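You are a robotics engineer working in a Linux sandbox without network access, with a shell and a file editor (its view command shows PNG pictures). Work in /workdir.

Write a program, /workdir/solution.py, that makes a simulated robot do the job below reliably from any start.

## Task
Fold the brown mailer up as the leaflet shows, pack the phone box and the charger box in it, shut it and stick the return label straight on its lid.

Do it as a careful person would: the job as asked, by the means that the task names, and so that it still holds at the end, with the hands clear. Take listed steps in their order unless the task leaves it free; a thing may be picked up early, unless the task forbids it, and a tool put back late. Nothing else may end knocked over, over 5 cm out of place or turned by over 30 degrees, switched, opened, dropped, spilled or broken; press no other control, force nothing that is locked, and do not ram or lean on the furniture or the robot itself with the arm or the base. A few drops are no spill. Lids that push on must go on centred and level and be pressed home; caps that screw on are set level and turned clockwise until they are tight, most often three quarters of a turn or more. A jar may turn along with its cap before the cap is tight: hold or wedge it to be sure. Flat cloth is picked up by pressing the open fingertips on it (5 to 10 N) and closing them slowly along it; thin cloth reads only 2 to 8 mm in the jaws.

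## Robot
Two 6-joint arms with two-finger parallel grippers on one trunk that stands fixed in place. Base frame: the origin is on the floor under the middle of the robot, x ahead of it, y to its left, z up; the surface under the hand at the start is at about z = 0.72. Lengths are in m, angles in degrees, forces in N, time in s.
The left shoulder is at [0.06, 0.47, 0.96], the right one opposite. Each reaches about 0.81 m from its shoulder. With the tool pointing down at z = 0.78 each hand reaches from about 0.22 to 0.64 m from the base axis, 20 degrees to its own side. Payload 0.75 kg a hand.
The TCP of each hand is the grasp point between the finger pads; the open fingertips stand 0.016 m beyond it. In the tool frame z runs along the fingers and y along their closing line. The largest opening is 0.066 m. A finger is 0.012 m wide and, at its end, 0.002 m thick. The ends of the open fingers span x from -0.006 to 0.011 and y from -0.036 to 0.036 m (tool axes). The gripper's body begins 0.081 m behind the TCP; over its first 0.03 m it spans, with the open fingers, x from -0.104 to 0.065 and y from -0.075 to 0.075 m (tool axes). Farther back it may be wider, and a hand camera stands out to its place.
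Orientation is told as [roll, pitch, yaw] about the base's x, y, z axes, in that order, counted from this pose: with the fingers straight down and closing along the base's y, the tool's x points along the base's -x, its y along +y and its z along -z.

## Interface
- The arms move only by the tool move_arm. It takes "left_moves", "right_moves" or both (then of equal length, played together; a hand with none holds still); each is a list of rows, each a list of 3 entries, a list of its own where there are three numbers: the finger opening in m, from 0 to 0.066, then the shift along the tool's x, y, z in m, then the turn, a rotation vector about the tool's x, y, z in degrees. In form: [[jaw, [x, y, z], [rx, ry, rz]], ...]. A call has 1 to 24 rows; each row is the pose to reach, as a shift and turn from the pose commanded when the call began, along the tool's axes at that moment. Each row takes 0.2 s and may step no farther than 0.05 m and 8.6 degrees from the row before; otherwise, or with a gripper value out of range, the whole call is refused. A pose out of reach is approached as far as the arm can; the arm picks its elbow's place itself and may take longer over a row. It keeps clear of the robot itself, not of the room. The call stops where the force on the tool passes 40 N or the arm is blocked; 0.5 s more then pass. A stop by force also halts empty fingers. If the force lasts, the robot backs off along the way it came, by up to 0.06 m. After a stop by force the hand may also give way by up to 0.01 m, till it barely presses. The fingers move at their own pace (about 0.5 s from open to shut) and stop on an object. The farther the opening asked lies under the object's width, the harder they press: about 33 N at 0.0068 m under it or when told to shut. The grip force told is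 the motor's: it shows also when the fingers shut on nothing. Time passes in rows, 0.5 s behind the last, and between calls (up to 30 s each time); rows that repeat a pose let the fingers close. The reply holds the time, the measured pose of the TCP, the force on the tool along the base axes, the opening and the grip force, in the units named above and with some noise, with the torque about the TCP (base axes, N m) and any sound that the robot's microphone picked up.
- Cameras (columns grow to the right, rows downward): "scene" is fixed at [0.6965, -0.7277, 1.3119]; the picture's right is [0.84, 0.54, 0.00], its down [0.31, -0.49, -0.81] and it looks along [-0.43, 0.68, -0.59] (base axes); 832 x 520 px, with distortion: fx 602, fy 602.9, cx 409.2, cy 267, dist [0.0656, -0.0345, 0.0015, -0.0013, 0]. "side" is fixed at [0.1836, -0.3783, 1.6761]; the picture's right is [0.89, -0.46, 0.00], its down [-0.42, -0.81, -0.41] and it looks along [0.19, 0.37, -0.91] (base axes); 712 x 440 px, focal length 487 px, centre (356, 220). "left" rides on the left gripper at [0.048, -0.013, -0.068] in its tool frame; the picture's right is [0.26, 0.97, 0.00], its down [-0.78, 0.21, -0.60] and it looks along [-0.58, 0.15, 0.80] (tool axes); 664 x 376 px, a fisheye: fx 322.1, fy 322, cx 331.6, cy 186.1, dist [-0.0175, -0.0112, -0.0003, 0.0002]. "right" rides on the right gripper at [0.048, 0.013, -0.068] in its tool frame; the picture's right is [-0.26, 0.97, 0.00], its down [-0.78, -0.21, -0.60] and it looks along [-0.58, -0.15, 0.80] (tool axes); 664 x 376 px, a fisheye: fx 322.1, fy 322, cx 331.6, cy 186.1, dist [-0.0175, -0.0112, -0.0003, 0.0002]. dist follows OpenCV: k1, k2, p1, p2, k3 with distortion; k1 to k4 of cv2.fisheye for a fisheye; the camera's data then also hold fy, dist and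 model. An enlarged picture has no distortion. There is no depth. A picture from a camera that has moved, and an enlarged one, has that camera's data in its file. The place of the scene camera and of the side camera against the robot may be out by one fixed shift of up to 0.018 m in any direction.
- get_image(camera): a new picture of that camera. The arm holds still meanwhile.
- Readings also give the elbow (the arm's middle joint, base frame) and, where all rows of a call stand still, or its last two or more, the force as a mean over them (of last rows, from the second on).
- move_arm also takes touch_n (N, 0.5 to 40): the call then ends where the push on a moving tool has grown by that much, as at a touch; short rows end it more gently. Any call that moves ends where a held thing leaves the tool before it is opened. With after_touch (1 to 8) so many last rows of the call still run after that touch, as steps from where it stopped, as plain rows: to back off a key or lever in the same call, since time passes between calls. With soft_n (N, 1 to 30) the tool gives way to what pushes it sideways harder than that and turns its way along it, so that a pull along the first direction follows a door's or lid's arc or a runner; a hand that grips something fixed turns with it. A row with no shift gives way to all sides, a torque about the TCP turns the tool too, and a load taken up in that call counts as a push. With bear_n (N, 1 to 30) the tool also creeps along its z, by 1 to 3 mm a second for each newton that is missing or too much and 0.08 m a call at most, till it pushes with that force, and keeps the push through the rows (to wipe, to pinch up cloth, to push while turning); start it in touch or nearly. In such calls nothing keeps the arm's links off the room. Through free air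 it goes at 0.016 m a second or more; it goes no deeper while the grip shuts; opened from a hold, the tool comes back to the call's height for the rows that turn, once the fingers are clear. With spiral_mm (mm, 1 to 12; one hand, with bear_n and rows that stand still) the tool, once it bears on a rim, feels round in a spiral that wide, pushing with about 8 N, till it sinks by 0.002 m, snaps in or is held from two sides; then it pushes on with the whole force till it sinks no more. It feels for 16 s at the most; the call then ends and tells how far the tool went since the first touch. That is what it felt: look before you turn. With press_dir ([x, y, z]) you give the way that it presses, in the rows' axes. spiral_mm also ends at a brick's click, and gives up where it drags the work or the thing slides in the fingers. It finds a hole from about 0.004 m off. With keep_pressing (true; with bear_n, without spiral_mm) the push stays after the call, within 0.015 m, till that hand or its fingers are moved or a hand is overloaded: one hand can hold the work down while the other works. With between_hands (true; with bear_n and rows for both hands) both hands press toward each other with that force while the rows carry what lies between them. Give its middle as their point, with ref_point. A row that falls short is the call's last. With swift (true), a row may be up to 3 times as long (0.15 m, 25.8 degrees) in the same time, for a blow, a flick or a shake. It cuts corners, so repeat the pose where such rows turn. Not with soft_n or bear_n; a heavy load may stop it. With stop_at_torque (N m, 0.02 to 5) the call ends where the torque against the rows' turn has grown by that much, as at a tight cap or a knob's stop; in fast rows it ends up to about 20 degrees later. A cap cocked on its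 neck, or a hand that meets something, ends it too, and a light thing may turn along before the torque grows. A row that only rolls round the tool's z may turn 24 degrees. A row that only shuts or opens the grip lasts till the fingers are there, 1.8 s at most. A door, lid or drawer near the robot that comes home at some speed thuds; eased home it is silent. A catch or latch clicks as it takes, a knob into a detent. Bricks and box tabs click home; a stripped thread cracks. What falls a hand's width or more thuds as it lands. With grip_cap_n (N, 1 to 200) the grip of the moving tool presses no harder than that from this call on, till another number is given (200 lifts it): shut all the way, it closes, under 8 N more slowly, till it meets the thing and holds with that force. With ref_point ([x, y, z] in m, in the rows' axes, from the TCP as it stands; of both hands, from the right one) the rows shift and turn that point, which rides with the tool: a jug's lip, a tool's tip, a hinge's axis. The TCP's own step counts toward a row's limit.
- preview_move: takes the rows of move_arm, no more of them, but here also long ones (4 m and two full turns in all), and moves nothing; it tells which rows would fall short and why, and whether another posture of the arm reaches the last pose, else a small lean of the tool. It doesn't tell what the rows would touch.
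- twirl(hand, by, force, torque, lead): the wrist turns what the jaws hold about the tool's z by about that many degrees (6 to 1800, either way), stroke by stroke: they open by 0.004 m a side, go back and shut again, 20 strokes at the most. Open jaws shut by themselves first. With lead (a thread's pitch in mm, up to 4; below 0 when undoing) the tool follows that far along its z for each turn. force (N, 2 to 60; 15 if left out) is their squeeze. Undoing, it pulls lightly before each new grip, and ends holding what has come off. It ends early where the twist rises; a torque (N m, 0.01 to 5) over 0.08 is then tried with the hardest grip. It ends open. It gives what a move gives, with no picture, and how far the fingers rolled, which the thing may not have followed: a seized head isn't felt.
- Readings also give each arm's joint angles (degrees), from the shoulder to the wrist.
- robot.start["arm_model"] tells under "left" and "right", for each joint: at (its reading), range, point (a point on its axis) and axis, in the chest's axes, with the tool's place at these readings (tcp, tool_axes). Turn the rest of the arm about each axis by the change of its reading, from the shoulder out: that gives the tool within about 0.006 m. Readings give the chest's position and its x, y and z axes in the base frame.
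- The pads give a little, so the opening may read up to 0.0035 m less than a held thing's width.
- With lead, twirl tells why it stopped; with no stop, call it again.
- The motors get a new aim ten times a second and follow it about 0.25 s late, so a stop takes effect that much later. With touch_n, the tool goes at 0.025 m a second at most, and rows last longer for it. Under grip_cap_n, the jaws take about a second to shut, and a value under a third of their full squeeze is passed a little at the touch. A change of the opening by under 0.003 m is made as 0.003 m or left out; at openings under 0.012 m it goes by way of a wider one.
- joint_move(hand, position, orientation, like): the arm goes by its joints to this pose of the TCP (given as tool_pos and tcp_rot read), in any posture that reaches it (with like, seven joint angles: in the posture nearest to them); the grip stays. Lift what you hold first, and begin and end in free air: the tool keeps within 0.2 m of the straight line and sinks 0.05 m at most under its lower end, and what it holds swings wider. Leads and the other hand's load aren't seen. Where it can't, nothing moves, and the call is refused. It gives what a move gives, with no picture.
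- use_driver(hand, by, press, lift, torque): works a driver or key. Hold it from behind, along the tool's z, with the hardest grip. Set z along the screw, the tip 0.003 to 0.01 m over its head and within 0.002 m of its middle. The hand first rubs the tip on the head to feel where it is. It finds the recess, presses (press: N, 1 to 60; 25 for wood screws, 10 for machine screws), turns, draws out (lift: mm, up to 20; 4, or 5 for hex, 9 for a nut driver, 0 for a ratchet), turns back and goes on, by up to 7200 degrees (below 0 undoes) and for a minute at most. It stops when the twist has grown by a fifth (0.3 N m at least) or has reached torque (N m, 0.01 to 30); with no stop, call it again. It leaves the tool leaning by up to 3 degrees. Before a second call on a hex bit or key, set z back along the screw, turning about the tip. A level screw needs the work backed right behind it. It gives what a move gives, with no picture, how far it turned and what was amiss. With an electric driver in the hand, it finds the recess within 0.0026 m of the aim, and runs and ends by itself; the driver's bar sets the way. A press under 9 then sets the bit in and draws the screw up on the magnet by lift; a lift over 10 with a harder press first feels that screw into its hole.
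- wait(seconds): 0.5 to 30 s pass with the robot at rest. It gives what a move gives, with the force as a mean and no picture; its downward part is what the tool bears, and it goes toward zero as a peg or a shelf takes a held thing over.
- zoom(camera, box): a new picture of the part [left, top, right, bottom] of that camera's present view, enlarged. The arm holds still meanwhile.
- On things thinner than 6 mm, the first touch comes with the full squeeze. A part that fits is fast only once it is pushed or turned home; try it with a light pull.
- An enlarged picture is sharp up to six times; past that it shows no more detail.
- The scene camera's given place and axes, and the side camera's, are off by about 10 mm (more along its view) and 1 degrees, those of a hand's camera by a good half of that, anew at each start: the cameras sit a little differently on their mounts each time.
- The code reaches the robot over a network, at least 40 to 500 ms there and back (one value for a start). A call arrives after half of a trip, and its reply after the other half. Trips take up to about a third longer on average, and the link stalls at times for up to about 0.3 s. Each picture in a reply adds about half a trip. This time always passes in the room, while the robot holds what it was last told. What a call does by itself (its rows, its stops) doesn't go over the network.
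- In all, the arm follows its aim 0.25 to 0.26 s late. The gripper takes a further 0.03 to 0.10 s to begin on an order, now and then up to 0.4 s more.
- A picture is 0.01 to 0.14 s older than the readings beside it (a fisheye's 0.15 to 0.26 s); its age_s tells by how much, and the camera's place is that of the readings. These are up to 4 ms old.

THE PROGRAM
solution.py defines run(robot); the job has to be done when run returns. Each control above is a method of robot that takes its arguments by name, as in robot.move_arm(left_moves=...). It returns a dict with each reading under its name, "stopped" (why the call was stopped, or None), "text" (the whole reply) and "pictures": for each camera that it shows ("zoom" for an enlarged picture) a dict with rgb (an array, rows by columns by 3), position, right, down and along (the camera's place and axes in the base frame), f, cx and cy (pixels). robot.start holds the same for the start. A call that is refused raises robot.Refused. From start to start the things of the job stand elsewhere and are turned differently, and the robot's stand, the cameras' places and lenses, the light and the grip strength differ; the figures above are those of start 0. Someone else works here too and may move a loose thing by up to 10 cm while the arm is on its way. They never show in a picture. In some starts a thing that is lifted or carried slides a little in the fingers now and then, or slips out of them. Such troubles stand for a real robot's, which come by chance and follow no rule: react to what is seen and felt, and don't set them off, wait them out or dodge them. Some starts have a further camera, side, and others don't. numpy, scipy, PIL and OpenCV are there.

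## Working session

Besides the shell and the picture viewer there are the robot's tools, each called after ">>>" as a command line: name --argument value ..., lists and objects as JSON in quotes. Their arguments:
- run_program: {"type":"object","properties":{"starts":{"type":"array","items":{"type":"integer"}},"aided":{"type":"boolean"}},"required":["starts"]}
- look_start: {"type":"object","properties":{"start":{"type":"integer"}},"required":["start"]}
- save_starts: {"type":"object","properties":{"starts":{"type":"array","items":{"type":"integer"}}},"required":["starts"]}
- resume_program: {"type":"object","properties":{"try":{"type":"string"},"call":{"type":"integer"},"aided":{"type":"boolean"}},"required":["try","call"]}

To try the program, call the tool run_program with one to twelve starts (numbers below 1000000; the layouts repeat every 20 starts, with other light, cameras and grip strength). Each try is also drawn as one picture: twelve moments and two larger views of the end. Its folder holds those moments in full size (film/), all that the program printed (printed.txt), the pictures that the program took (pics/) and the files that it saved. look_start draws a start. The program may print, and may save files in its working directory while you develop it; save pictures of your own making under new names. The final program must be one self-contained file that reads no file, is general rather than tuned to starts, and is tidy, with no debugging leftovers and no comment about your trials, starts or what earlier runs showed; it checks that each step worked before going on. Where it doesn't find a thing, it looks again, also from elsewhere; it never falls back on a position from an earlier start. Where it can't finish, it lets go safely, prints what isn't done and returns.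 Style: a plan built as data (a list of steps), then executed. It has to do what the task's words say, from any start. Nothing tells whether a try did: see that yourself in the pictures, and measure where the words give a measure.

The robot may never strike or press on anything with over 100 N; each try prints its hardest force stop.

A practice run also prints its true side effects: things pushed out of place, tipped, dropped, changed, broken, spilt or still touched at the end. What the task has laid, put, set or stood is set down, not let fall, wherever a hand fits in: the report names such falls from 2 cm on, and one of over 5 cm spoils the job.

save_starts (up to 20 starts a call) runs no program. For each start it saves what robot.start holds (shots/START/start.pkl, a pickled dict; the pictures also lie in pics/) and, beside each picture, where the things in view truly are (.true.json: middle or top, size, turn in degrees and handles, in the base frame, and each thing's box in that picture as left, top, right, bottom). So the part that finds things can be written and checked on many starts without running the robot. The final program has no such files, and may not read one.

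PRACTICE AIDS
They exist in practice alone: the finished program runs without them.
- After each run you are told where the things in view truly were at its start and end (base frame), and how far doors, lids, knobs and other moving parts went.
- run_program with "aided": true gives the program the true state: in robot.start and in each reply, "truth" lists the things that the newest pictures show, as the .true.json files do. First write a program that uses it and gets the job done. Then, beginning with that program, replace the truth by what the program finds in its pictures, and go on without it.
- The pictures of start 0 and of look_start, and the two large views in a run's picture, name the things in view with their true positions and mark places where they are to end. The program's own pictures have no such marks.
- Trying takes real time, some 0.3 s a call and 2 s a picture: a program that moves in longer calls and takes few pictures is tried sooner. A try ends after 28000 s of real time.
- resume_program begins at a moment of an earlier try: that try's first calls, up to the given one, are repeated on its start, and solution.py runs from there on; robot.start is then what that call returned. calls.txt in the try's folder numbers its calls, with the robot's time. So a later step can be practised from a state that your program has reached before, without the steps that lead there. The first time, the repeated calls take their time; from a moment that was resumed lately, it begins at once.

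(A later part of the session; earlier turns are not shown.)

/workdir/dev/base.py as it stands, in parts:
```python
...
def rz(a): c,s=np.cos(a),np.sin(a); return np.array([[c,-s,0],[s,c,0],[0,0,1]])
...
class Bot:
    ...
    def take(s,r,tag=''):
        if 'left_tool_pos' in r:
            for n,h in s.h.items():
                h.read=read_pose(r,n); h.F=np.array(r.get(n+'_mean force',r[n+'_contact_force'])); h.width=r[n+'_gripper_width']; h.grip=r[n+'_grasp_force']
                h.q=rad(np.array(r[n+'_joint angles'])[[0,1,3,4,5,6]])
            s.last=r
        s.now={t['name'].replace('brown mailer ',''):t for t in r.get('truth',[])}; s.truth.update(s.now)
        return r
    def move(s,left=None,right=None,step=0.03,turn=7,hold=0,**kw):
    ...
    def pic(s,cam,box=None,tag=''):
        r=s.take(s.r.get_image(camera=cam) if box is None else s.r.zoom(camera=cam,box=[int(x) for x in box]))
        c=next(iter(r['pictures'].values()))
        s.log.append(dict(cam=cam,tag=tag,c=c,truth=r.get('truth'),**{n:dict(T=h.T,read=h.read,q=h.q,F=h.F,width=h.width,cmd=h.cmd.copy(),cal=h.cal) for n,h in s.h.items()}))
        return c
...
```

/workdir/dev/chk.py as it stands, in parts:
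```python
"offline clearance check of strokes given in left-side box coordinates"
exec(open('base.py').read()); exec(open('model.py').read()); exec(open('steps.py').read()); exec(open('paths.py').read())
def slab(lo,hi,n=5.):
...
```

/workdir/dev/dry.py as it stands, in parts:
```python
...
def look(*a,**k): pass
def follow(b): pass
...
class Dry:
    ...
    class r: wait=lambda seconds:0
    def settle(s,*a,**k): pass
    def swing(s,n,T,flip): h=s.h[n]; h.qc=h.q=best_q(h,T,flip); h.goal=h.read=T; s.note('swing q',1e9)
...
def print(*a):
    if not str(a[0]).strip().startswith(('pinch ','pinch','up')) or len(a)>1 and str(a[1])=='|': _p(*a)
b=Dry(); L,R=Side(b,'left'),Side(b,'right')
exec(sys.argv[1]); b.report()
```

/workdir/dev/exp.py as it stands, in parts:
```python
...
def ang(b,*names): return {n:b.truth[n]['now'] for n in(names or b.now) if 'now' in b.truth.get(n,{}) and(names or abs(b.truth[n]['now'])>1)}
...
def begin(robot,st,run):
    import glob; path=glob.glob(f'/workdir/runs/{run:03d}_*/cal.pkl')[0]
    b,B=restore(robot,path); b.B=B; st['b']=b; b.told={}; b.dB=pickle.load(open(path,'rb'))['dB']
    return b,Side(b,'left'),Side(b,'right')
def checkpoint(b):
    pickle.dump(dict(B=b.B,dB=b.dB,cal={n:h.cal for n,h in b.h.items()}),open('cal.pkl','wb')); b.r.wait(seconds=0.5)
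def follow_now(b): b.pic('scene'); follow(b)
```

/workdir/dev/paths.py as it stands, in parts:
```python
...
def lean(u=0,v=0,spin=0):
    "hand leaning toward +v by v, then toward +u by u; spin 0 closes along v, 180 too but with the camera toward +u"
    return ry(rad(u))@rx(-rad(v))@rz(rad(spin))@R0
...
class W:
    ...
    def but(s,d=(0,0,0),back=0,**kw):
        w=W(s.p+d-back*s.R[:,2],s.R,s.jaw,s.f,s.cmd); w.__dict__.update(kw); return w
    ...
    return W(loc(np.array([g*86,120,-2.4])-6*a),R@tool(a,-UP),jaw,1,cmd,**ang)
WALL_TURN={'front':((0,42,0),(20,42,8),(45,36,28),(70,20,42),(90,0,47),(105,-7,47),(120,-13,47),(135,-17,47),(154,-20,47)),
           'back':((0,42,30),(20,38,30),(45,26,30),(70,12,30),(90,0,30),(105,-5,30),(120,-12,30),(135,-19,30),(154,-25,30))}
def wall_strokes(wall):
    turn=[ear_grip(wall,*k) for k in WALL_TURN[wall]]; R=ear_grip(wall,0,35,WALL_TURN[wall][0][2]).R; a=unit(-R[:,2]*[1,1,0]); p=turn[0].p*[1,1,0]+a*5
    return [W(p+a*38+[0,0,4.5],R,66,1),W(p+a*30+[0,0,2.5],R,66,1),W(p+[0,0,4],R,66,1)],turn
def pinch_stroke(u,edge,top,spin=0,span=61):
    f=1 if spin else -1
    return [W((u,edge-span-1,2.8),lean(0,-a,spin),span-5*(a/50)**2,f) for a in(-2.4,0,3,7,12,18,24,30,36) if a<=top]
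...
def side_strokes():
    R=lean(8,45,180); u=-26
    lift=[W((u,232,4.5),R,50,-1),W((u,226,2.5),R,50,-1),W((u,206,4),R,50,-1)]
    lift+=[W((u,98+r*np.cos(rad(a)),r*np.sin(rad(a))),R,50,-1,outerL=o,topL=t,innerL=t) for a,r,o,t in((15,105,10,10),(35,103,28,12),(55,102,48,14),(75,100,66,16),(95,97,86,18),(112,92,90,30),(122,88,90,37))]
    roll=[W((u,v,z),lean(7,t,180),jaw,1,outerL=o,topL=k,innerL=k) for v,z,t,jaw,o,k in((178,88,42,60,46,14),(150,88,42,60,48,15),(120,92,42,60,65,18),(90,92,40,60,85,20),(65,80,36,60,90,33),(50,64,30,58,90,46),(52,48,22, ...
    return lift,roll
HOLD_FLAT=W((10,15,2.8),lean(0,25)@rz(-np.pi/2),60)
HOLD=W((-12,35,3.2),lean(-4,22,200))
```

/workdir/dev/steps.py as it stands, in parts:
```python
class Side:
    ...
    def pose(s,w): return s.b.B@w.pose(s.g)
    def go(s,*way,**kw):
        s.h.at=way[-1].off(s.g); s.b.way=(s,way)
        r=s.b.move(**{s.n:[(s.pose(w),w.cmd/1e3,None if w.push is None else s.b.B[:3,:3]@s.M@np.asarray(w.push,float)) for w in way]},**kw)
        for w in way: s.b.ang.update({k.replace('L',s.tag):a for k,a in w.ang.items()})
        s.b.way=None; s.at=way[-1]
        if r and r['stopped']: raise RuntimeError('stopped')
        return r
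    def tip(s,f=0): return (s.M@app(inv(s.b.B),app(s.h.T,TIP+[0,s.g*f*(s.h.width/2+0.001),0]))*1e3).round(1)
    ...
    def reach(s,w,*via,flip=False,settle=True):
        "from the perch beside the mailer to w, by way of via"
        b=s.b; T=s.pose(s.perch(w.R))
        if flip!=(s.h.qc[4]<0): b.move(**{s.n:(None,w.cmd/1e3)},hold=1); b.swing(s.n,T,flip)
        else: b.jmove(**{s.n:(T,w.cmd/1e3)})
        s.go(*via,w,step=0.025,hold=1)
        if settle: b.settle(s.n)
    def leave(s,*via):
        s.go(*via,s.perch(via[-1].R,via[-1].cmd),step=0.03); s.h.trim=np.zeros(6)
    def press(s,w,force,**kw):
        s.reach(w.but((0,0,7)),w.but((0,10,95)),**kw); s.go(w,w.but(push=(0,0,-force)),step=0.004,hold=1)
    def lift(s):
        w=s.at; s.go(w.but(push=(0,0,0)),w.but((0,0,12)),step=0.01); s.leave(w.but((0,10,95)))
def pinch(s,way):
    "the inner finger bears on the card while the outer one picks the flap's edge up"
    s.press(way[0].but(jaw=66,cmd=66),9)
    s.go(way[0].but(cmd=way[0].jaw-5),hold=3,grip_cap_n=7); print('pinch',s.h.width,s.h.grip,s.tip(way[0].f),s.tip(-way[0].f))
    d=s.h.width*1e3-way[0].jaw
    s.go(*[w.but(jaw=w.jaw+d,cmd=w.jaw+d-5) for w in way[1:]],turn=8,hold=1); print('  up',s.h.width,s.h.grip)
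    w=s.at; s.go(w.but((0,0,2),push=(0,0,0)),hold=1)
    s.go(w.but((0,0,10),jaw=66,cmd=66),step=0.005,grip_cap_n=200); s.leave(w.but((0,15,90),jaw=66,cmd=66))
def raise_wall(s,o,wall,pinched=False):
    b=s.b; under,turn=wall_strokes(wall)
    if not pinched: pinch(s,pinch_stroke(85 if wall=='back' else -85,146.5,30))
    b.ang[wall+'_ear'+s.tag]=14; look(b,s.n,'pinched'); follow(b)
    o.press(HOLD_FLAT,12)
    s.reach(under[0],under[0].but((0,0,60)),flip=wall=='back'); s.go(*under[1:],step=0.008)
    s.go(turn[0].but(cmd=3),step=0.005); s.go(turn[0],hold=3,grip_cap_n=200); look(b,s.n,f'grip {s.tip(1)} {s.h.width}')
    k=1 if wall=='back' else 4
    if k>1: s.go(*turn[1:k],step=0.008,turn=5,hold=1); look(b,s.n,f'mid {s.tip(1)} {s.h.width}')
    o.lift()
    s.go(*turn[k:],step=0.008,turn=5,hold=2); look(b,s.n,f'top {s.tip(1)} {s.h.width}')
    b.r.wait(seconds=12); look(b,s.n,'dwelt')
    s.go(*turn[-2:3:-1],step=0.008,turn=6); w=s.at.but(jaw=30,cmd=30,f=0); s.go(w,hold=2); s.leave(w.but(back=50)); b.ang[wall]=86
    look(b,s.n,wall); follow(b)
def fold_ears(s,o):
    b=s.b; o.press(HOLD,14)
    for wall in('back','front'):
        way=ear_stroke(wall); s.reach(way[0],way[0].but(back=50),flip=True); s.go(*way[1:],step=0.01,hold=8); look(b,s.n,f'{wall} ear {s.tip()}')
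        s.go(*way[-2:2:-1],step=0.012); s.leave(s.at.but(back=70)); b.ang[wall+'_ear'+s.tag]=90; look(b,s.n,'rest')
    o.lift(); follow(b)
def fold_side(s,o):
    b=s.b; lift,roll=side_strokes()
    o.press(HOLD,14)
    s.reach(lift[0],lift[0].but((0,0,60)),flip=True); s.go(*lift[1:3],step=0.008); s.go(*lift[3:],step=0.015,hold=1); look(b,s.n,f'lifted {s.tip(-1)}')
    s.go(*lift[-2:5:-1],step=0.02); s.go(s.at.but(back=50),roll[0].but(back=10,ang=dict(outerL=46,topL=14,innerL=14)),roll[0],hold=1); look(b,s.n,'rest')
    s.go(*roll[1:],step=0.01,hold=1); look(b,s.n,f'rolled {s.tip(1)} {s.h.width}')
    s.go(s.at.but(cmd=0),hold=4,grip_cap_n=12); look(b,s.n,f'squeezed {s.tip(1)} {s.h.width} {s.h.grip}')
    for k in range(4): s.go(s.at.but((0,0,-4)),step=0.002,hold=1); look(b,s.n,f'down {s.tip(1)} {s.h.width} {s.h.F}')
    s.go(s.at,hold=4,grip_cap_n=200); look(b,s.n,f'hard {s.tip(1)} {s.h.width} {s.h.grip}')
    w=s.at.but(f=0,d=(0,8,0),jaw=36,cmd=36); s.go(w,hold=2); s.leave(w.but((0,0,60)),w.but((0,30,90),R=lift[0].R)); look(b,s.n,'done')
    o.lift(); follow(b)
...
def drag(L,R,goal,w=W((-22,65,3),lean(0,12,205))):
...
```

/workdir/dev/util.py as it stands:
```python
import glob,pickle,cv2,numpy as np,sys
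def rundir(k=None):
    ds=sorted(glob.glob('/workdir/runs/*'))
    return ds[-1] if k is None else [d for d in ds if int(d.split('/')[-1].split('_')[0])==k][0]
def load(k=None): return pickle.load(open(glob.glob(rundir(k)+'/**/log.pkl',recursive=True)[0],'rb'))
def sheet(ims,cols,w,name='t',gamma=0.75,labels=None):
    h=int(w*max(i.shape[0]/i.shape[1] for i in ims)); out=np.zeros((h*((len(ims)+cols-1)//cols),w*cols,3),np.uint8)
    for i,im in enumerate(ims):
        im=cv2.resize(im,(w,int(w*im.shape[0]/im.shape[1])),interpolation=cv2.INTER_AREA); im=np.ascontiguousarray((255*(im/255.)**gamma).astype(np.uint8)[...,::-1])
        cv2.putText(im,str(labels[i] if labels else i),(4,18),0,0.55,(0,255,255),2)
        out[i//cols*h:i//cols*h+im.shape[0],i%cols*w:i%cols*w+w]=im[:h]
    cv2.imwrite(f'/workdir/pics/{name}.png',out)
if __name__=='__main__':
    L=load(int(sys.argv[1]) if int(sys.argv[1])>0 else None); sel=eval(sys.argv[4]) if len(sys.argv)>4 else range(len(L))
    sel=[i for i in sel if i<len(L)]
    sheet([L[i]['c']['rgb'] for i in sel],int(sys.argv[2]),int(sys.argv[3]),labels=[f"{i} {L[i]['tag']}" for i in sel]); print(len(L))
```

View /workdir/pics/t.png

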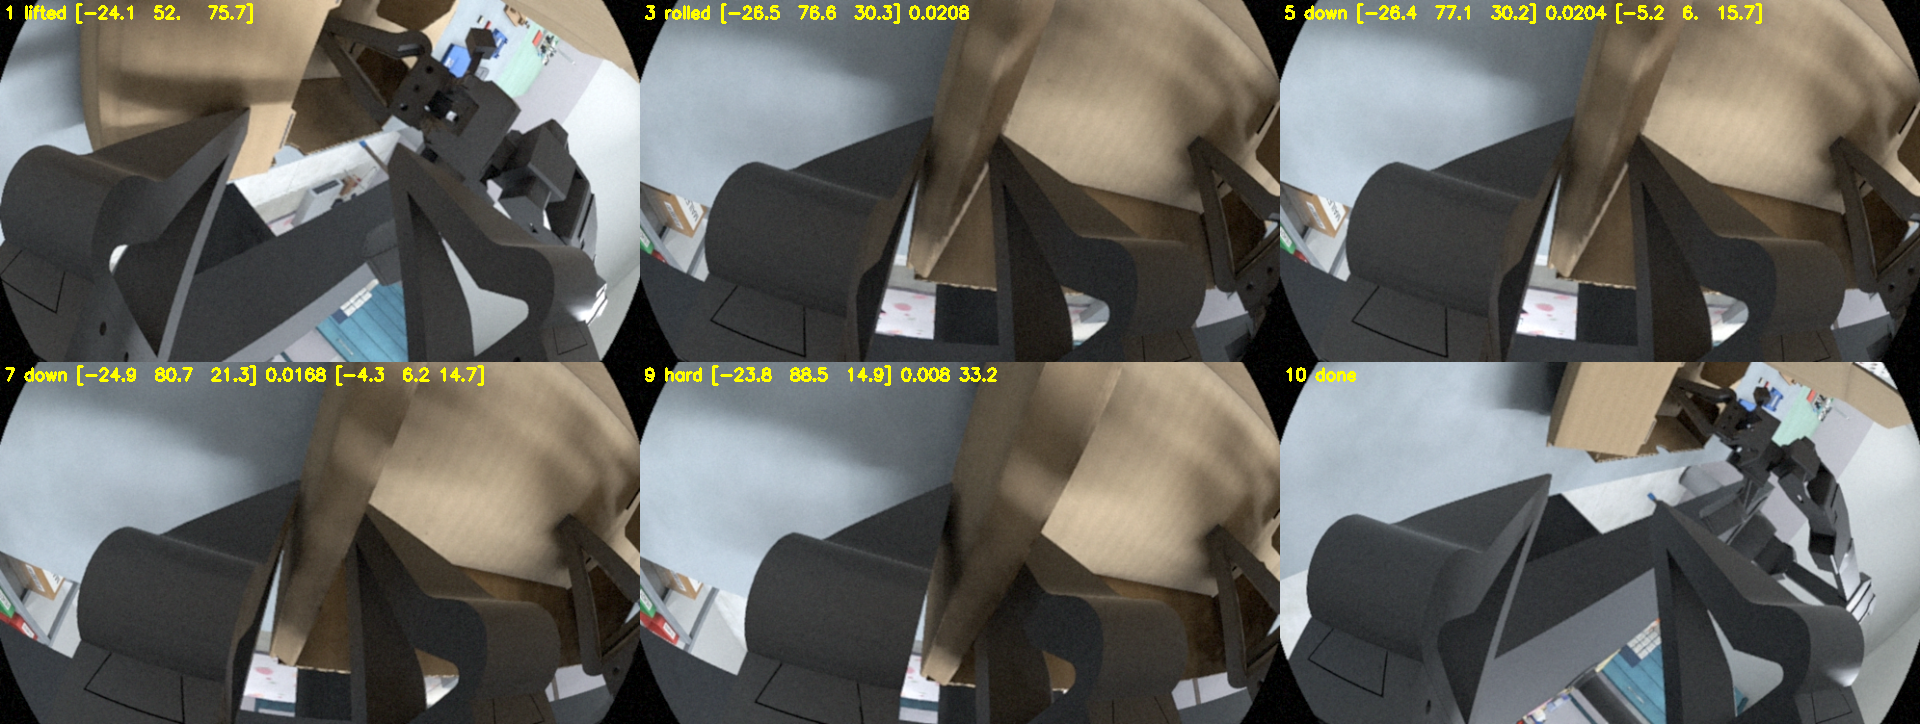

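```bash
cd /workdir/dev; python3 - <<'E'
s=open('steps.py').read()
a=s.index("def raise_wall"); c=s.index("def fold_ears")
s=s[:a]+'''def raise_wall(s,o,wall):
    b=s.b; under,turn=wall_strokes(wall)
    pinch(s,pinch_stroke(85 if wall=='back' else -85,146.5,30)); b.ang[wall+'_ear'+s.tag]=14; look(b,s.n,'pinched'); follow(b)
    o.press(HOLD_FLAT,12)
    s.reach(under[0],under[0].but((0,0,60)),flip=wall=='back'); s.go(*under[1:],step=0.008)
    s.go(turn[0].but(cmd=3),step=0.005); s.go(turn[0],hold=3,grip_cap_n=200)
    if wall=='back': o.lift()
    s.go(*turn[1:],step=0.008,turn=5,hold=2); look(b,s.n,f'top {s.tip(1)} {s.h.width}')
    b.take(b.r.wait(seconds=22)); look(b,s.n,'dwelt')
    s.go(*turn[-2:3:-1],step=0.008,turn=6); look(b,s.n,'returned'); w=s.at.but(jaw=30,cmd=30,f=0); s.go(w,hold=2); s.leave(w.but(back=50)); b.ang[wall]=86
    if wall=='front': o.lift()
    look(b,s.n,wall); follow(b)
'''+s[c:]
s=s.replace("step=0.01,hold=8)","step=0.01,hold=2)")
open('steps.py','w').write(s)
s=open('paths.py').read()
s=s.replace("HOLD_FLAT=W((10,15,2.8),lean(0,25)@rz(-np.pi/2),60)","HOLD_FLAT=W((35,25,2.8),lean(0,25)@rz(-np.pi/2),50)")
open('paths.py','w').write(s)
E
python3 dry.py "raise_wall(L,R,'front'); raise_wall(L,R,'back')"; sed -i 's/def settle(s,\*a,\*\*k): pass/def settle(s,*a,**k): pass\n    def take(s,*a): pass/' dry.py;  python3 dry.py "raise_wall(L,R,'front'); raise_wall(L,R,'back')" 2>&1 | tail -8
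```

```text
raise_wall:42 | l rail/table 3, l eye/table -3
raise_wall:40 | l rail/table 4
raise_wall:44 | l eye/table -3
-- t 113Traceback (most recent call last):
  File "/workdir/dev/dry.py", line 60, in <module>
    exec(sys.argv[1]); b.report()
    ~~~~^^^^^^^^^^^^^
  File "<string>", line 1, in <module>
  File "<string>", line 43, in raise_wall
AttributeError: 'Dry' object has no attribute 'take'
```

```bash
cd /workdir/dev; cat > e8.py <<'E'
@guard
def run(robot,st):
    b,L,R=begin(robot,st,32); follow_now(b)
    raise_wall(L,R,'front'); raise_wall(L,R,'back')
    drag(L,R,pose([0.342,0.05,b.B[2,3]])); look(b,'left','dragged'); follow(b)
    for s in(L,R):
        pinch(s,pinch_stroke(-20,220.2,36,180)); look(b,s.n,'inner'); follow(b)
    fold_ears(L,R); fold_ears(R,L); b.pic('side'); checkpoint(b); print('checkpoint',b.last['time'])
    fold_side(L,R); b.pic('side')
E
./mk.sh base.py model.py calib.py exp.py paths.py steps.py e8.py
```

```text
(no output)
```

>>> resume_program --try "032_start16" --call 54 --aided true

```text
start 16: the program ran to its end; ended at 387 s after 114 calls; force stops 0; side effects: none; picture: runs/040_start16/film.png
truly, at the start (base frame, m): brown mailer middle [0.332, 0.109, 0.721], turned -75.0 degrees; phone box middle [0.606, 0.345, 0.729], turned 110.0 degrees; brown mailer inside top [0.336, 0.11, 0.723], turned -75.0 degrees; charger box middle [0.371, 0.387, 0.729], turned 49.0 degrees; return label middle [0.522, -0.174, 0.795], turned -90.0 degrees; brown mailer right outer wall middle [0.364, -0.015, 0.721], turned to -0.0 degrees (shut 90.0, open 0.0); brown mailer right wall top middle [0.373, -0.046, 0.721], turned to 0.0 degrees (shut 90.0, open 0.0); brown mailer right inner wall middle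 [0.381, -0.078, 0.721], turned to 0.0 degrees (shut 90.0, open 0.0); brown mailer right front ear middle [0.28, -0.028, 0.721], turned to -0.0 degrees (shut 90.0, open 0.0); brown mailer right back ear middle [0.444, 0.015, 0.721], turned to 0.0 degrees (shut 90.0, open 0.0); brown mailer front wall middle [0.249, 0.088, 0.721], turned to 0.0 degrees (shut 90.0, open 0.0); brown mailer left inner wall middle [0.283, 0.296, 0.721], turned to 0.0 degrees (shut 90.0, open 0.0); brown mailer back wall middle [0.415, 0.131, 0.721], turned to -0.0 degrees (shut 90.0, open 0.0); brown mailer left wall top middle [0.291, 0.265, 0.721], turned to 0.0 degrees (shut 90.0, open 0.0); brown mailer left outer wall middle [0.3, 0.233, 0.721], turned to -0.0 degrees (shut 90.0, open 0.0); brown mailer left back ear middle [0.384, 0.247, 0.721], turned to 0.0 degrees (shut 90.0, open 0.0)
truly, at the end (base frame, m): brown mailer middle [0.351, 0.05, 0.721], turned -88.0 degrees; phone box middle [0.606, 0.345, 0.729], turned 110.0 degrees; brown mailer inside top [0.355, 0.05, 0.723], turned -88.0 degrees; charger box middle [0.371, 0.387, 0.729], turned 49.0 degrees; return label middle [0.522, -0.174, 0.795], turned -90.0 degrees; brown mailer right inner wall middle [0.356, -0.143, 0.726], turned to 9.7 degrees (shut 90.0, open 0.0); brown mailer right wall top middle [0.356, -0.111, 0.722], turned to -0.6 degrees (shut 90.0, open 0.0); brown mailer right outer wall middle [0.355, -0.078, 0.722], turned to 0.1 degrees (shut 90.0, open 0.0); brown mailer right front ear middle [0.293, -0.071, 0.749], turned to -1.0 degrees (shut 90.0, open 0.0); brown mailer right back ear middle [0.419, -0.068, 0.749], turned to -10.2 degrees (shut 90.0, open 0.0); brown mailer left lid wing middle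 [0.419, 0.161, 0.835], turned to 0.3 degrees (shut 90.0, open 0.0); brown mailer left front ear middle [0.288, 0.168, 0.749], turned to 2.5 degrees (shut 90.0, open 0.0); brown mailer right lid wing middle [0.425, -0.057, 0.835], turned to 0.8 degrees (shut 90.0, open 0.0); brown mailer left inner wall middle [0.346, 0.243, 0.727], turned to 11.5 degrees (shut 90.0, open 0.0); brown mailer left wall top middle [0.347, 0.211, 0.722], turned to -0.3 degrees (shut 90.0, open 0.0); brown mailer left outer wall middle [0.348, 0.178, 0.722], turned to 0.2 degrees (shut 90.0, open 0.0)
truly, parts that move: brown mailer right outer wall turns from 90 (shut) to 0 (open) degrees: -0 at the start, -0.2 to 0.4 on the way, 0.1 at the end; brown mailer right wall top turns from 90 (shut) to 0 (open) degrees: 0 at the start, -0.6 to 10.1 on the way, -0.6 at the end; brown mailer right inner wall turns from 90 (shut) to 0 (open) degrees: 0 at the start, -0.1 to 29.9 on the way, 9.7 at the end; brown mailer right front ear turns from 90 (shut) to 0 (open) degrees: -0 at the start, -8.9 to -0 on the way, -1 at the end; brown mailer right back ear turns from 90 (shut) to 0 (open) degrees: 0 at the start, -10.2 to 0.2 on the way, -10.2 at the end; brown mailer front wall turns from 90 (shut) to 0 (open) degrees: 0 at the start, 0 to 139.1 on the way, 80.6 at the end; brown mailer left inner wall turns from 90 (shut) to 0 (open) degrees: 0 at the start, 0 to 31.7 on the way, 11.5 at the end; brown mailer back wall turns from 90 (shut) to 0 (open) degrees: -0 at the start, -0 to 145.8 on the way, 83.2 at the end
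pinch 0.0615 9.6 [-84.6  84.3   3.3] [-84.1 147.8   1.1]
  up 0.0588 5.1
pinched front_earL=15 | moved [ 1.  -1.1] 0.7
  ! 155.0 ["left hand out of reach, approached as far as the arm can: row 1 (row 1: the arm would meet the robot's body; short by 0.003 m and 1.0 degrees)"]
  ! 156.1 ["left hand out of reach, approached as far as the arm can: row 1 (row 1: the arm would meet the robot's body; short by 0.009 m and 1.0 degrees)"]
top [-45.2 116.2  26.2] 0.0063 front_earL=-6 front=138 front_earR=-7 | moved [-1.4 -1.1] 1.5
dwelt front_earR=-9 | moved [-1.3 -1.1] 1.5
returned front=90 | moved [-1.3 -1.2] 1.5
front  | moved [-1.2  0.1] 1.5
pinch 0.0607 7.2 [84.4 85.3  3.8] [ 85.  148.    1.4]
  up 0.0552 4.2
pinched back_earL=13 | moved [ 1.9 -4.3] 1.1
swing 250.5 [  14.   23.  124. -118.  -71.  144.] [  15.   24.  123. -118.  -71.  144.] None
top [ 42.4 106.2  30.5] 0.004 back_earL=-18 back=144 | moved [-0.6 -5.1] -4.5
dwelt back_earL=-22 outerL=3 front_earL=2 back=146 | moved [-0.6 -5. ] -4.5
returned back_earL=2 topL=4 back=92 | moved [10.1 -7.1] -2.3
back back_earR=-10 | moved [10. -6.] -2.3
swing 313.5 [  40.    6.  122.   12.   43. -117.] [  40.    6.  123.   12.   43. -117.] None
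drag [ 4.4 -1.4] 3.5
drag [0.  0.8] 1.8
drag [-0.9  1. ] 1.2
dragged  | moved [6.2 0.3] 1.3
pinch 0.064 5.9 [-19.8 157.6   3.3] [-19.2 223.6   1. ]
  up 0.0624 4.7
inner innerL=12 | moved [ 1.1 -1.8] 0.4
pinch 0.0649 6.5 [-20.1 157.4   1.7] [-19.2 224.2  -0.5]
  up 0.0628 5.2
  ! 386.8 ['stopped in row 4 (right hand): the held thing left the tool; the commanded pose is now the measured one']
RuntimeError('stopped') [('run', 314), ('run', 465), ('pinch', 417), ('go', 394)]
```

```bash
cd /workdir/dev; sed -i "s/if r and r\['stopped'\]: raise/if r and r['stopped'] and 'held thing' not in str(r['stopped']): raise/" steps.py
cat > e8.py <<'E'
@guard
def run(robot,st):
    b,L,R=begin(robot,st,32); b.move(right=(pose([0,0,0.1])@R.h.T,0.066),grip_cap_n=200); follow_now(b)
    fold_ears(L,R); fold_ears(R,L); b.pic('side'); checkpoint(b); print('checkpoint',b.last['time'])
    fold_side(L,R); b.pic('side')
E
./mk.sh base.py model.py calib.py exp.py paths.py steps.py e8.py; tail -2 ../runs/040_start16/calls.txt
```

```text
167 385.3 s move_arm
168 386.8 s move_arm
```

>>> resume_program --try "040_start16" --call 168 --aided true

```text
start 16: the program ran to its end; ended at 560 s after 94 calls; force stops 0; side effects: none; picture: runs/041_start16/film.png
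truly, at the start (base frame, m): brown mailer middle [0.332, 0.109, 0.721], turned -75.0 degrees; phone box middle [0.606, 0.345, 0.729], turned 110.0 degrees; brown mailer inside top [0.336, 0.11, 0.723], turned -75.0 degrees; charger box middle [0.371, 0.387, 0.729], turned 49.0 degrees; return label middle [0.522, -0.174, 0.795], turned -90.0 degrees; brown mailer right outer wall middle [0.364, -0.015, 0.721], turned to -0.0 degrees (shut 90.0, open 0.0); brown mailer right wall top middle [0.373, -0.046, 0.721], turned to 0.0 degrees (shut 90.0, open 0.0); brown mailer right inner wall middle [0.381, -0.078, 0.721], turned to 0.0 degrees (shut 90.0, open 0.0); brown mailer right front ear middle [0.28, -0.028, 0.721], turned to -0.0 degrees (shut 90.0, open 0.0); brown mailer right back ear middle [0.444, 0.015, 0.721], turned to 0.0 degrees (shut 90.0, open 0.0); brown mailer front wall middle [0.249, 0.088, 0.721], turned to 0.0 degrees (shut 90.0, open 0.0); brown mailer left inner wall middle [0.283, 0.296, 0.721], turned to 0.0 degrees (shut 90.0, open 0.0); brown mailer back wall middle [0.415, 0.131, 0.721], turned to -0.0 degrees (shut 90.0, open 0.0); brown mailer left wall top middle [0.291, 0.265, 0.721], turned to 0.0 degrees (shut 90.0, open 0.0); brown mailer left outer wall middle [0.3, 0.233, 0.721], turned to -0.0 degrees (shut 90.0, open 0.0); brown mailer left back ear middle [0.384, 0.247, 0.721], turned to 0.0 degrees (shut 90.0, open 0.0)
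truly, at the end (base frame, m): brown mailer middle [0.36, 0.047, 0.721], turned -90.0 degrees; phone box middle [0.606, 0.345, 0.729], turned 110.0 degrees; brown mailer inside top [0.364, 0.047, 0.723], turned -90.0 degrees; charger box middle [0.371, 0.387, 0.729], turned 49.0 degrees; return label middle [0.522, -0.174, 0.795], turned -90.0 degrees; brown mailer left wall top middle [0.358, 0.183, 0.771], turned to 33.8 degrees (shut 90.0, open 0.0); brown mailer left inner wall middle [0.359, 0.157, 0.786], turned to 70.1 degrees (shut 90.0, open 0.0); brown mailer right lid wing middle [0.434, -0.061, 0.835], turned to -0.8 degrees (shut 90.0, open 0.0); brown mailer left lid wing middle [0.432, 0.157, 0.835], turned to 0.2 degrees (shut 90.0, open 0.0); brown mailer right inner wall middle [0.361, -0.145, 0.726], turned to 9.8 degrees (shut 90.0, open 0.0); brown mailer left outer wall middle [0.359, 0.164, 0.744], turned to 50.7 degrees (shut 90.0, open 0.0); brown mailer right front ear middle [0.325, -0.049, 0.753], turned to 88.3 degrees (shut 90.0, open 0.0); brown mailer left front ear middle [0.323, 0.143, 0.753], turned to 87.2 degrees (shut 90.0, open 0.0); brown mailer right wall top middle [0.361, -0.114, 0.722], turned to -0.5 degrees (shut 90.0, open 0.0); brown mailer left back ear middle [0.395, 0.147, 0.753], turned to 80.2 degrees (shut 90.0, open 0.0); brown mailer right back ear middle [0.396, -0.047, 0.753], turned to 91.5 degrees (shut 90.0, open 0.0)
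truly, parts that move: brown mailer right outer wall turns from 90 (shut) to 0 (open) degrees: -0 at the start, -0.2 to 0.3 on the way, 0.1 at the end; brown mailer right wall top turns from 90 (shut) to 0 (open) degrees: 0 at the start, -0.6 to 10.1 on the way, -0.5 at the end; brown mailer right inner wall turns from 90 (shut) to 0 (open) degrees: 0 at the start, -0.1 to 29.9 on the way, 9.8 at the end; brown mailer right front ear turns from 90 (shut) to 0 (open) degrees: -0 at the start, -8.9 to 165.5 on the way, 88.3 at the end; brown mailer right back ear turns from 90 (shut) to 0 (open) degrees: 0 at the start, -10.2 to 170.2 on the way, 91.5 at the end; brown mailer front wall turns from 90 (shut) to 0 (open) degrees: 0 at the start, 0 to 139.1 on the way, 81.8 at the end; brown mailer left inner wall turns from 90 (shut) to 0 (open) degrees: 0 at the start, 0 to 118.5 on the way, 70.1 at the end; brown mailer back wall turns from 90 (shut) to 0 (open) degrees: -0 at the start, -0 to 145.8 on the way, 81.9 at the end
swing 406.3 [ 15.   9. 144. -88. -50.  30.] [ 15.  10. 144. -88. -50.  29.] None
back ear [70.4 82.8 20.3] back_earL=151 front=81 back=66 innerL=12 back_earR=-10 | moved [ 2.5 -2.3] -2.0
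rest back=83 front_earL=2 | moved [ 3.5 -3. ] -2.4
front ear [-51.9  67.9  20.5] front_earL=167 back_earL=80 | moved [ 3.5 -2.5] -2.4
rest front=78 front_earL=90 | moved [ 3.5 -2.3] -2.4
swing 443.5 [  31.    4.  128.   29.   36. -152.] [  31.    4.  129.   28.   36. -151.] None
swing 457.0 [ 32.  15. 133. -76. -39.  34.] [ 33.  15. 132. -76. -38.  34.] None
back ear [63.3 75.3 18.4] back_earR=170 innerR=10 | moved [2.4 0.2] 1.1
rest back=81 | moved [2.5 0.4] 1.1
front ear [-51.9  69.5  21.1] front_earR=166 front=86 back_earR=92 | moved [3.  0.2] 1.4
rest front=80 front_earR=88 | moved [2.7 0.4] 1.3
checkpoint 492.1
swing 498.7 [  43.   14.  114.   23.   38. -135.] [  43.   14.  114.   23.   38. -134.] None
swing 512.8 [  16.   11.  131. -117.  -52.  -27.] [  17.   11.  130. -116.  -52.  -28.] None
lifted [-23.2  53.4  74.4] innerL=29 topL=49 front_earL=106 outerL=93 back_earL=105 | moved [-0.3 -0.2] 0.1
rest innerL=14 topL=23 outerL=47 front_earL=90 | moved [-0.4 -0.2] 0.2
rolled [-24.8  81.7  30.5] 0.0153 innerL=107 outerL=89 topL=62 back_earL=90 | moved [-0.4 -1.2] 0.2
squeezed [-24.8  85.6  29.7] 0.0113 9.4 innerL=117 | moved [-0.4 -1.2] 0.2
down [-24.8  88.1  29.4] 0.0082 [-6.2  6.9 13.5]  | moved [-0.4 -1.2] 0.2
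down [-24.6  88.   29.3] 0.0082 [-8.6 11.4 22. ]  | moved [-0.4 -1.2] 0.1
down [-24.5  87.8  29.2] 0.0082 [-7.7 10.2 26.1]  | moved [-0.4 -1.2] 0.1
down [-23.4  87.7  26.2] 0.0084 [-8.4 11.3 28. ] front=82 | moved [-0.4 -1.2] 0.2
hard [-23.3  87.6  25.3] 0.0084 20.3  | moved [-0.4 -1.2] 0.2
done topL=34 innerL=70 front_earL=87 | moved [-0.2 -1.2] 0.3
```

```bash
cd /workdir/dev; python3 - <<'E'
from util import *
A=load(41); B=load(36)
sheet([A[1]['c']['rgb'],B[1]['c']['rgb'],A[5]['c']['rgb']],3,660)
for L,i,n in((A,1,'left'),(B,1,'left'),(A,5,'right')): print(L[i][n]['width'],L[i][n]['F'],np.degrees(L[i][n]['q']).round())
E
```

```text
0.0172 [-3.86 11.38  5.99] [ 30.  42. 120. -51. -43.   9.]
0.0206 [-4.   6.2  2.1] [ 32.  41. 121. -51. -43.   8.]
0.0164 [-3.72 -7.92  4.28] [ 42.  47. 103. -50. -31.  18.]
```

View /workdir/pics/t.png

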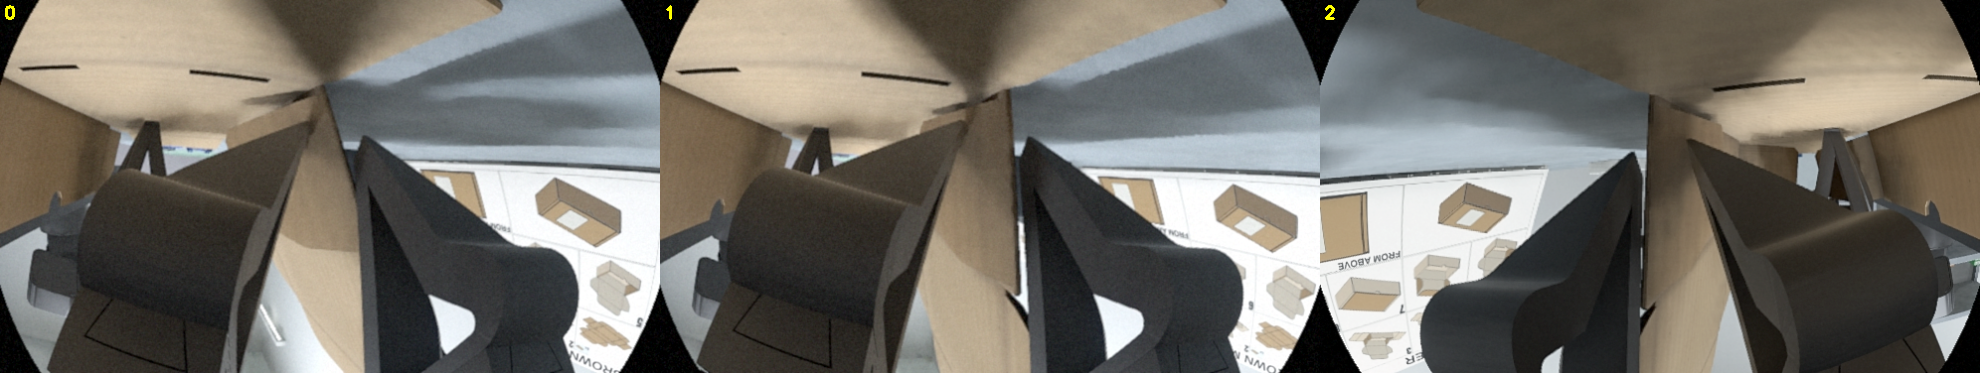

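```bash
cd /workdir/dev; python3 - <<'E'
s=open('paths.py').read()
a=s.index("    roll=["); c=s.index("    return lift,roll")
s=s[:a]+'''    roll=[W((u,v,z),lean(7,t,180),jaw,1,push=(0,0,-f),outerL=o,topL=k,innerL=i) for v,z,t,jaw,f,o,k,i in((172,74,42,54,0,46,23,14),(146,70,42,54,0,48,23,14),(114,80,42,54,0,68,26,16),(84,79,38,54,2,88,35,22),(75,65,30,50,5,90,58,32),(70,56,22,44,7,90,70,40),(68,45,15,38,7,90,78,52),(69,34,10,32,7,90,83,62),(74,23,5,26,7,90,86,72),(81,15,0,18,5,90,86,84),(89,12,0,10,3,90,90,90))]
'''+s[c:]
open('paths.py','w').write(s)
s=open('steps.py').read()
a=s.index("    s.go(*roll[1:],step"); c=s.index("    w=s.at.but(f=0")
s=s[:a]+'''    s.go(*roll[1:3],step=0.01)
    for w in roll[3:]: s.go(w,step=0.006,hold=1); look(b,s.n,f'{w.p[1:]} {s.tip(1)[1:]} {s.h.width}')
    s.go(s.at.but(cmd=0,push=(0,0,0)),hold=4); look(b,s.n,f'hard {s.tip(1)} {s.h.width} {s.h.grip}')
'''+s[c:]
open('steps.py','w').write(s)
E
python3 dry.py "b.ang.update(front=78,back=88,back_earL=90,back_earR=90,front_earL=90,front_earR=90); fold_side(L,R); fold_side(R,L)"
cat > e8.py <<'E'
@guard
def run(robot,st):
    b,L,R=begin(robot,st,41); follow_now(b)
    fold_side(L,R); b.pic('side'); checkpoint(b)
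E
./mk.sh base.py model.py calib.py exp.py paths.py steps.py e8.py; grep wait ../runs/041_start16/calls.txt
```

```text
fold_side:55/press:24/reach:19 | l f-/innerL 2
fold_side:55/press:24 | l eye/outerL 6, l eye/topL 5
fold_side:62/lift:26 | l eye/outerL 6, l eye/topL 5
-- t 94
42 82.5 s wait
54 108.6 s wait
84 197.7 s wait
122 300.8 s wait
223 493.9 s wait
```

>>> resume_program --try "041_start16" --call 223 --aided true

```text
start 16: the program ran to its end; ended at 561 s after 43 calls; force stops 0; side effects: none; picture: runs/042_start16/film.png
truly, at the start (base frame, m): brown mailer middle [0.332, 0.109, 0.721], turned -75.0 degrees; phone box middle [0.606, 0.345, 0.729], turned 110.0 degrees; brown mailer inside top [0.336, 0.11, 0.723], turned -75.0 degrees; charger box middle [0.371, 0.387, 0.729], turned 49.0 degrees; return label middle [0.522, -0.174, 0.795], turned -90.0 degrees; brown mailer right outer wall middle [0.364, -0.015, 0.721], turned to -0.0 degrees (shut 90.0, open 0.0); brown mailer right wall top middle [0.373, -0.046, 0.721], turned to 0.0 degrees (shut 90.0, open 0.0); brown mailer right inner wall middle [0.381, -0.078, 0.721], turned to 0.0 degrees (shut 90.0, open 0.0); brown mailer right front ear middle [0.28, -0.028, 0.721], turned to -0.0 degrees (shut 90.0, open 0.0); brown mailer right back ear middle [0.444, 0.015, 0.721], turned to 0.0 degrees (shut 90.0, open 0.0); brown mailer front wall middle [0.249, 0.088, 0.721], turned to 0.0 degrees (shut 90.0, open 0.0); brown mailer left inner wall middle [0.283, 0.296, 0.721], turned to 0.0 degrees (shut 90.0, open 0.0); brown mailer back wall middle [0.415, 0.131, 0.721], turned to -0.0 degrees (shut 90.0, open 0.0); brown mailer left wall top middle [0.291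, 0.265, 0.721], turned to 0.0 degrees (shut 90.0, open 0.0); brown mailer left outer wall middle [0.3, 0.233, 0.721], turned to -0.0 degrees (shut 90.0, open 0.0); brown mailer left back ear middle [0.384, 0.247, 0.721], turned to 0.0 degrees (shut 90.0, open 0.0)
truly, at the end (base frame, m): brown mailer middle [0.362, 0.058, 0.721], turned -91.0 degrees; phone box middle [0.606, 0.345, 0.729], turned 110.0 degrees; brown mailer inside top [0.366, 0.058, 0.723], turned -91.0 degrees; charger box middle [0.371, 0.387, 0.729], turned 49.0 degrees; return label middle [0.522, -0.174, 0.795], turned -90.0 degrees; brown mailer left wall top middle [0.363, 0.193, 0.771], turned to 38.6 degrees (shut 90.0, open 0.0); brown mailer left inner wall middle [0.363, 0.167, 0.786], turned to 66.4 degrees (shut 90.0, open 0.0); brown mailer left lid wing middle [0.436, 0.166, 0.835], turned to 0.2 degrees (shut 90.0, open 0.0); brown mailer right lid wing middle [0.434, -0.051, 0.835], turned to -0.8 degrees (shut 90.0, open 0.0); brown mailer left outer wall middle [0.363, 0.175, 0.745], turned to 51.2 degrees (shut 90.0, open 0.0); brown mailer left front ear middle [0.327, 0.154, 0.753], turned to 88.9 degrees (shut 90.0, open 0.0); brown mailer left back ear middle [0.399, 0.157, 0.753], turned to 80.3 degrees (shut 90.0, open 0.0); brown mailer right inner wall middle [0.36, -0.135, 0.727], turned to 9.8 degrees (shut 90.0, open 0.0); brown mailer right front ear middle [0.325, -0.037, 0.753], turned to 88.1 degrees (shut 90.0, open 0.0); brown mailer right wall top middle [0.36, -0.103, 0.722], turned to -0.5 degrees (shut 90.0, open 0.0); brown mailer right back ear middle [0.396, -0.036, 0.753], turned to 91.3 degrees (shut 90.0, open 0.0)
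truly, parts that move: brown mailer right outer wall turns from 90 (shut) to 0 (open) degrees: -0 at the start, -0 to 1.1 on the way, 0.7 at the end; brown mailer right wall top turns from 90 (shut) to 0 (open) degrees: 0 at the start, -0.6 to 0 on the way, -0.5 at the end; brown mailer right inner wall turns from 90 (shut) to 0 (open) degrees: 0 at the start, 0 to 9.8 on the way, 9.8 at the end; brown mailer right front ear turns from 90 (shut) to 0 (open) degrees: -0 at the start, -1 to 165.5 on the way, 88.1 at the end; brown mailer right back ear turns from 90 (shut) to 0 (open) degrees: 0 at the start, -10.2 to 170.2 on the way, 91.3 at the end; brown mailer front wall turns from 90 (shut) to 0 (open) degrees: 0 at the start, 0 to 85.9 on the way, 82 at the end; brown mailer left inner wall turns from 90 (shut) to 0 (open) degrees: 0 at the start, 0 to 115.7 on the way, 66.4 at the end; brown mailer back wall turns from 90 (shut) to 0 (open) degrees: -0 at the start, -0 to 83.4 on the way, 81.8 at the end
swing 499.2 [  43.   14.  114.   23.   38. -135.] [  43.   14.  114.   22.   38. -134.] None
swing 509.6 [  16.   11.  131. -117.  -52.  -27.] [  17.   11.  130. -116.  -52.  -28.] None
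lifted [-23.7  53.5  75.5] innerL=29 front_earR=88 front=80 topL=46 back_earR=92 front_earL=106 back=80 outerL=93 back_earL=105 | moved [-0.2 -0.2] 0.4
rest innerL=14 topL=22 outerL=47 front_earL=90 back_earL=80 | moved [-0.2 -0.2] 0.3
[84. 79.] [87.  76.5] 0.0527 topL=30 outerL=90 innerL=17 back_earL=90 | moved [-0.2 -0.2] 0.3
[75. 65.] [78.5 63.2] 0.0502 topL=69 front_earL=98 outerL=92 innerL=33 back_earL=98 | moved [-0.2 -0.2] 0.3
[70. 56.] [73.7 53.4] 0.0441 topL=71 innerL=56 | moved [-0.2 -0.2] 0.4
[68. 45.] [71.8 40.1] 0.0386 front_earL=89 outerL=88 innerL=72 back_earL=89 | moved [-0.2  0.1] 0.3
[69. 34.] [72.3 29.9] 0.0323 innerL=84 topL=69 | moved [-0.2  0.1] 0.3
[74. 23.] [76.3 19.1] 0.0267 innerL=96 | moved [-0.2  0.1] 0.3
[81. 15.] [80.5 13.7] 0.0183 innerL=103 topL=67 | moved [-0.2  0.1] 0.3
  ! 546.3 ['stopped in row 2 (left hand): the held thing left the tool; the commanded pose is now the measured one']
[89. 12.] [88.2  9.9] 0.0101 outerL=90 innerL=114 topL=65 front=82 back=82 | moved [-0.2  0.1] 0.3
hard [-27.3  90.2  13.9] 0.0082 27.3  | moved [-0.2  1.8] 0.3
done topL=39 innerL=66 innerR=10 | moved [2.9 9.8] -1.3
```

```bash
cd /workdir/dev; python3 - <<'E'
s=open('paths.py').read()
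s=s.replace("(135,-17,47),(154,-20,47))","(135,-18,47),(152,-26,47),(166,-34,47))").replace("(135,-19,30),(154,-25,30))","(135,-19,30),(152,-28,30),(164,-36,30))")
open('paths.py','w').write(s)
s=open('steps.py').read()
a=s.index("    s.go(*turn[1:],step=0.008"); c=s.index("    if wall=='front': o.lift()")
s=s[:a]+'''    s.go(*turn[1:5],step=0.008,turn=5)
    for k,t in b.trials:
        s.go(*turn[5:k],step=0.008,turn=5,hold=2); b.take(b.r.wait(seconds=t)); look(b,s.n,f'top {s.tip(1)} {s.h.width}')
        s.go(*turn[k-2:3:-1],step=0.008,turn=6); w=s.at.but(jaw=30,cmd=30,f=0); s.go(w,hold=2); b.told={}; look(b,s.n,'free')
        if(k,t)!=b.trials[-1]: s.go(turn[4],hold=3)
    s.leave(w.but(back=50)); b.ang[wall]=86
'''+s[c:]
open('steps.py','w').write(s)
s=open('dry.py').read()
s=s.replace("b=Dry();","b=Dry(); b.trials=[(10,1)];")
open('dry.py','w').write(s)
E
python3 dry.py "raise_wall(L,R,'front'); raise_wall(L,R,'back')" 2>&1 | tail -8
```

```text
raise_wall:44 | l rail/table 6, l eye/table -3
raise_wall:40 | l rail/table 4
raise_wall:42 | l eye/table 3
raise_wall:45 | l eye/table -3
-- t 117
```

```bash
cd /workdir/dev; sed -i "s/'front':((0,42,0),(20,42,8),(45,36,28)/'front':((0,42,-10),(20,42,2),(45,36,26)/" paths.py; python3 dry.py "raise_wall(L,R,'front'); raise_wall(L,R,'back')" 2>&1 | tail -8
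cat > e8.py <<'E'
@guard
def run(robot,st):
    b,L,R=begin(robot,st,32); follow_now(b)
    b.trials=[(9,1),(9,15),(10,2),(10,15)]
    raise_wall(L,R,'front'); raise_wall(L,R,'back'); b.told={}; look(b,'side','end'); checkpoint(b)
E
./mk.sh base.py model.py calib.py exp.py paths.py steps.py e8.py
```

```text
raise_wall:44 | l rail/table 6, l eye/table -3
raise_wall:40 | l rail/table 4
raise_wall:42 | l eye/table 3
raise_wall:45 | l eye/table -3
-- t 117
```

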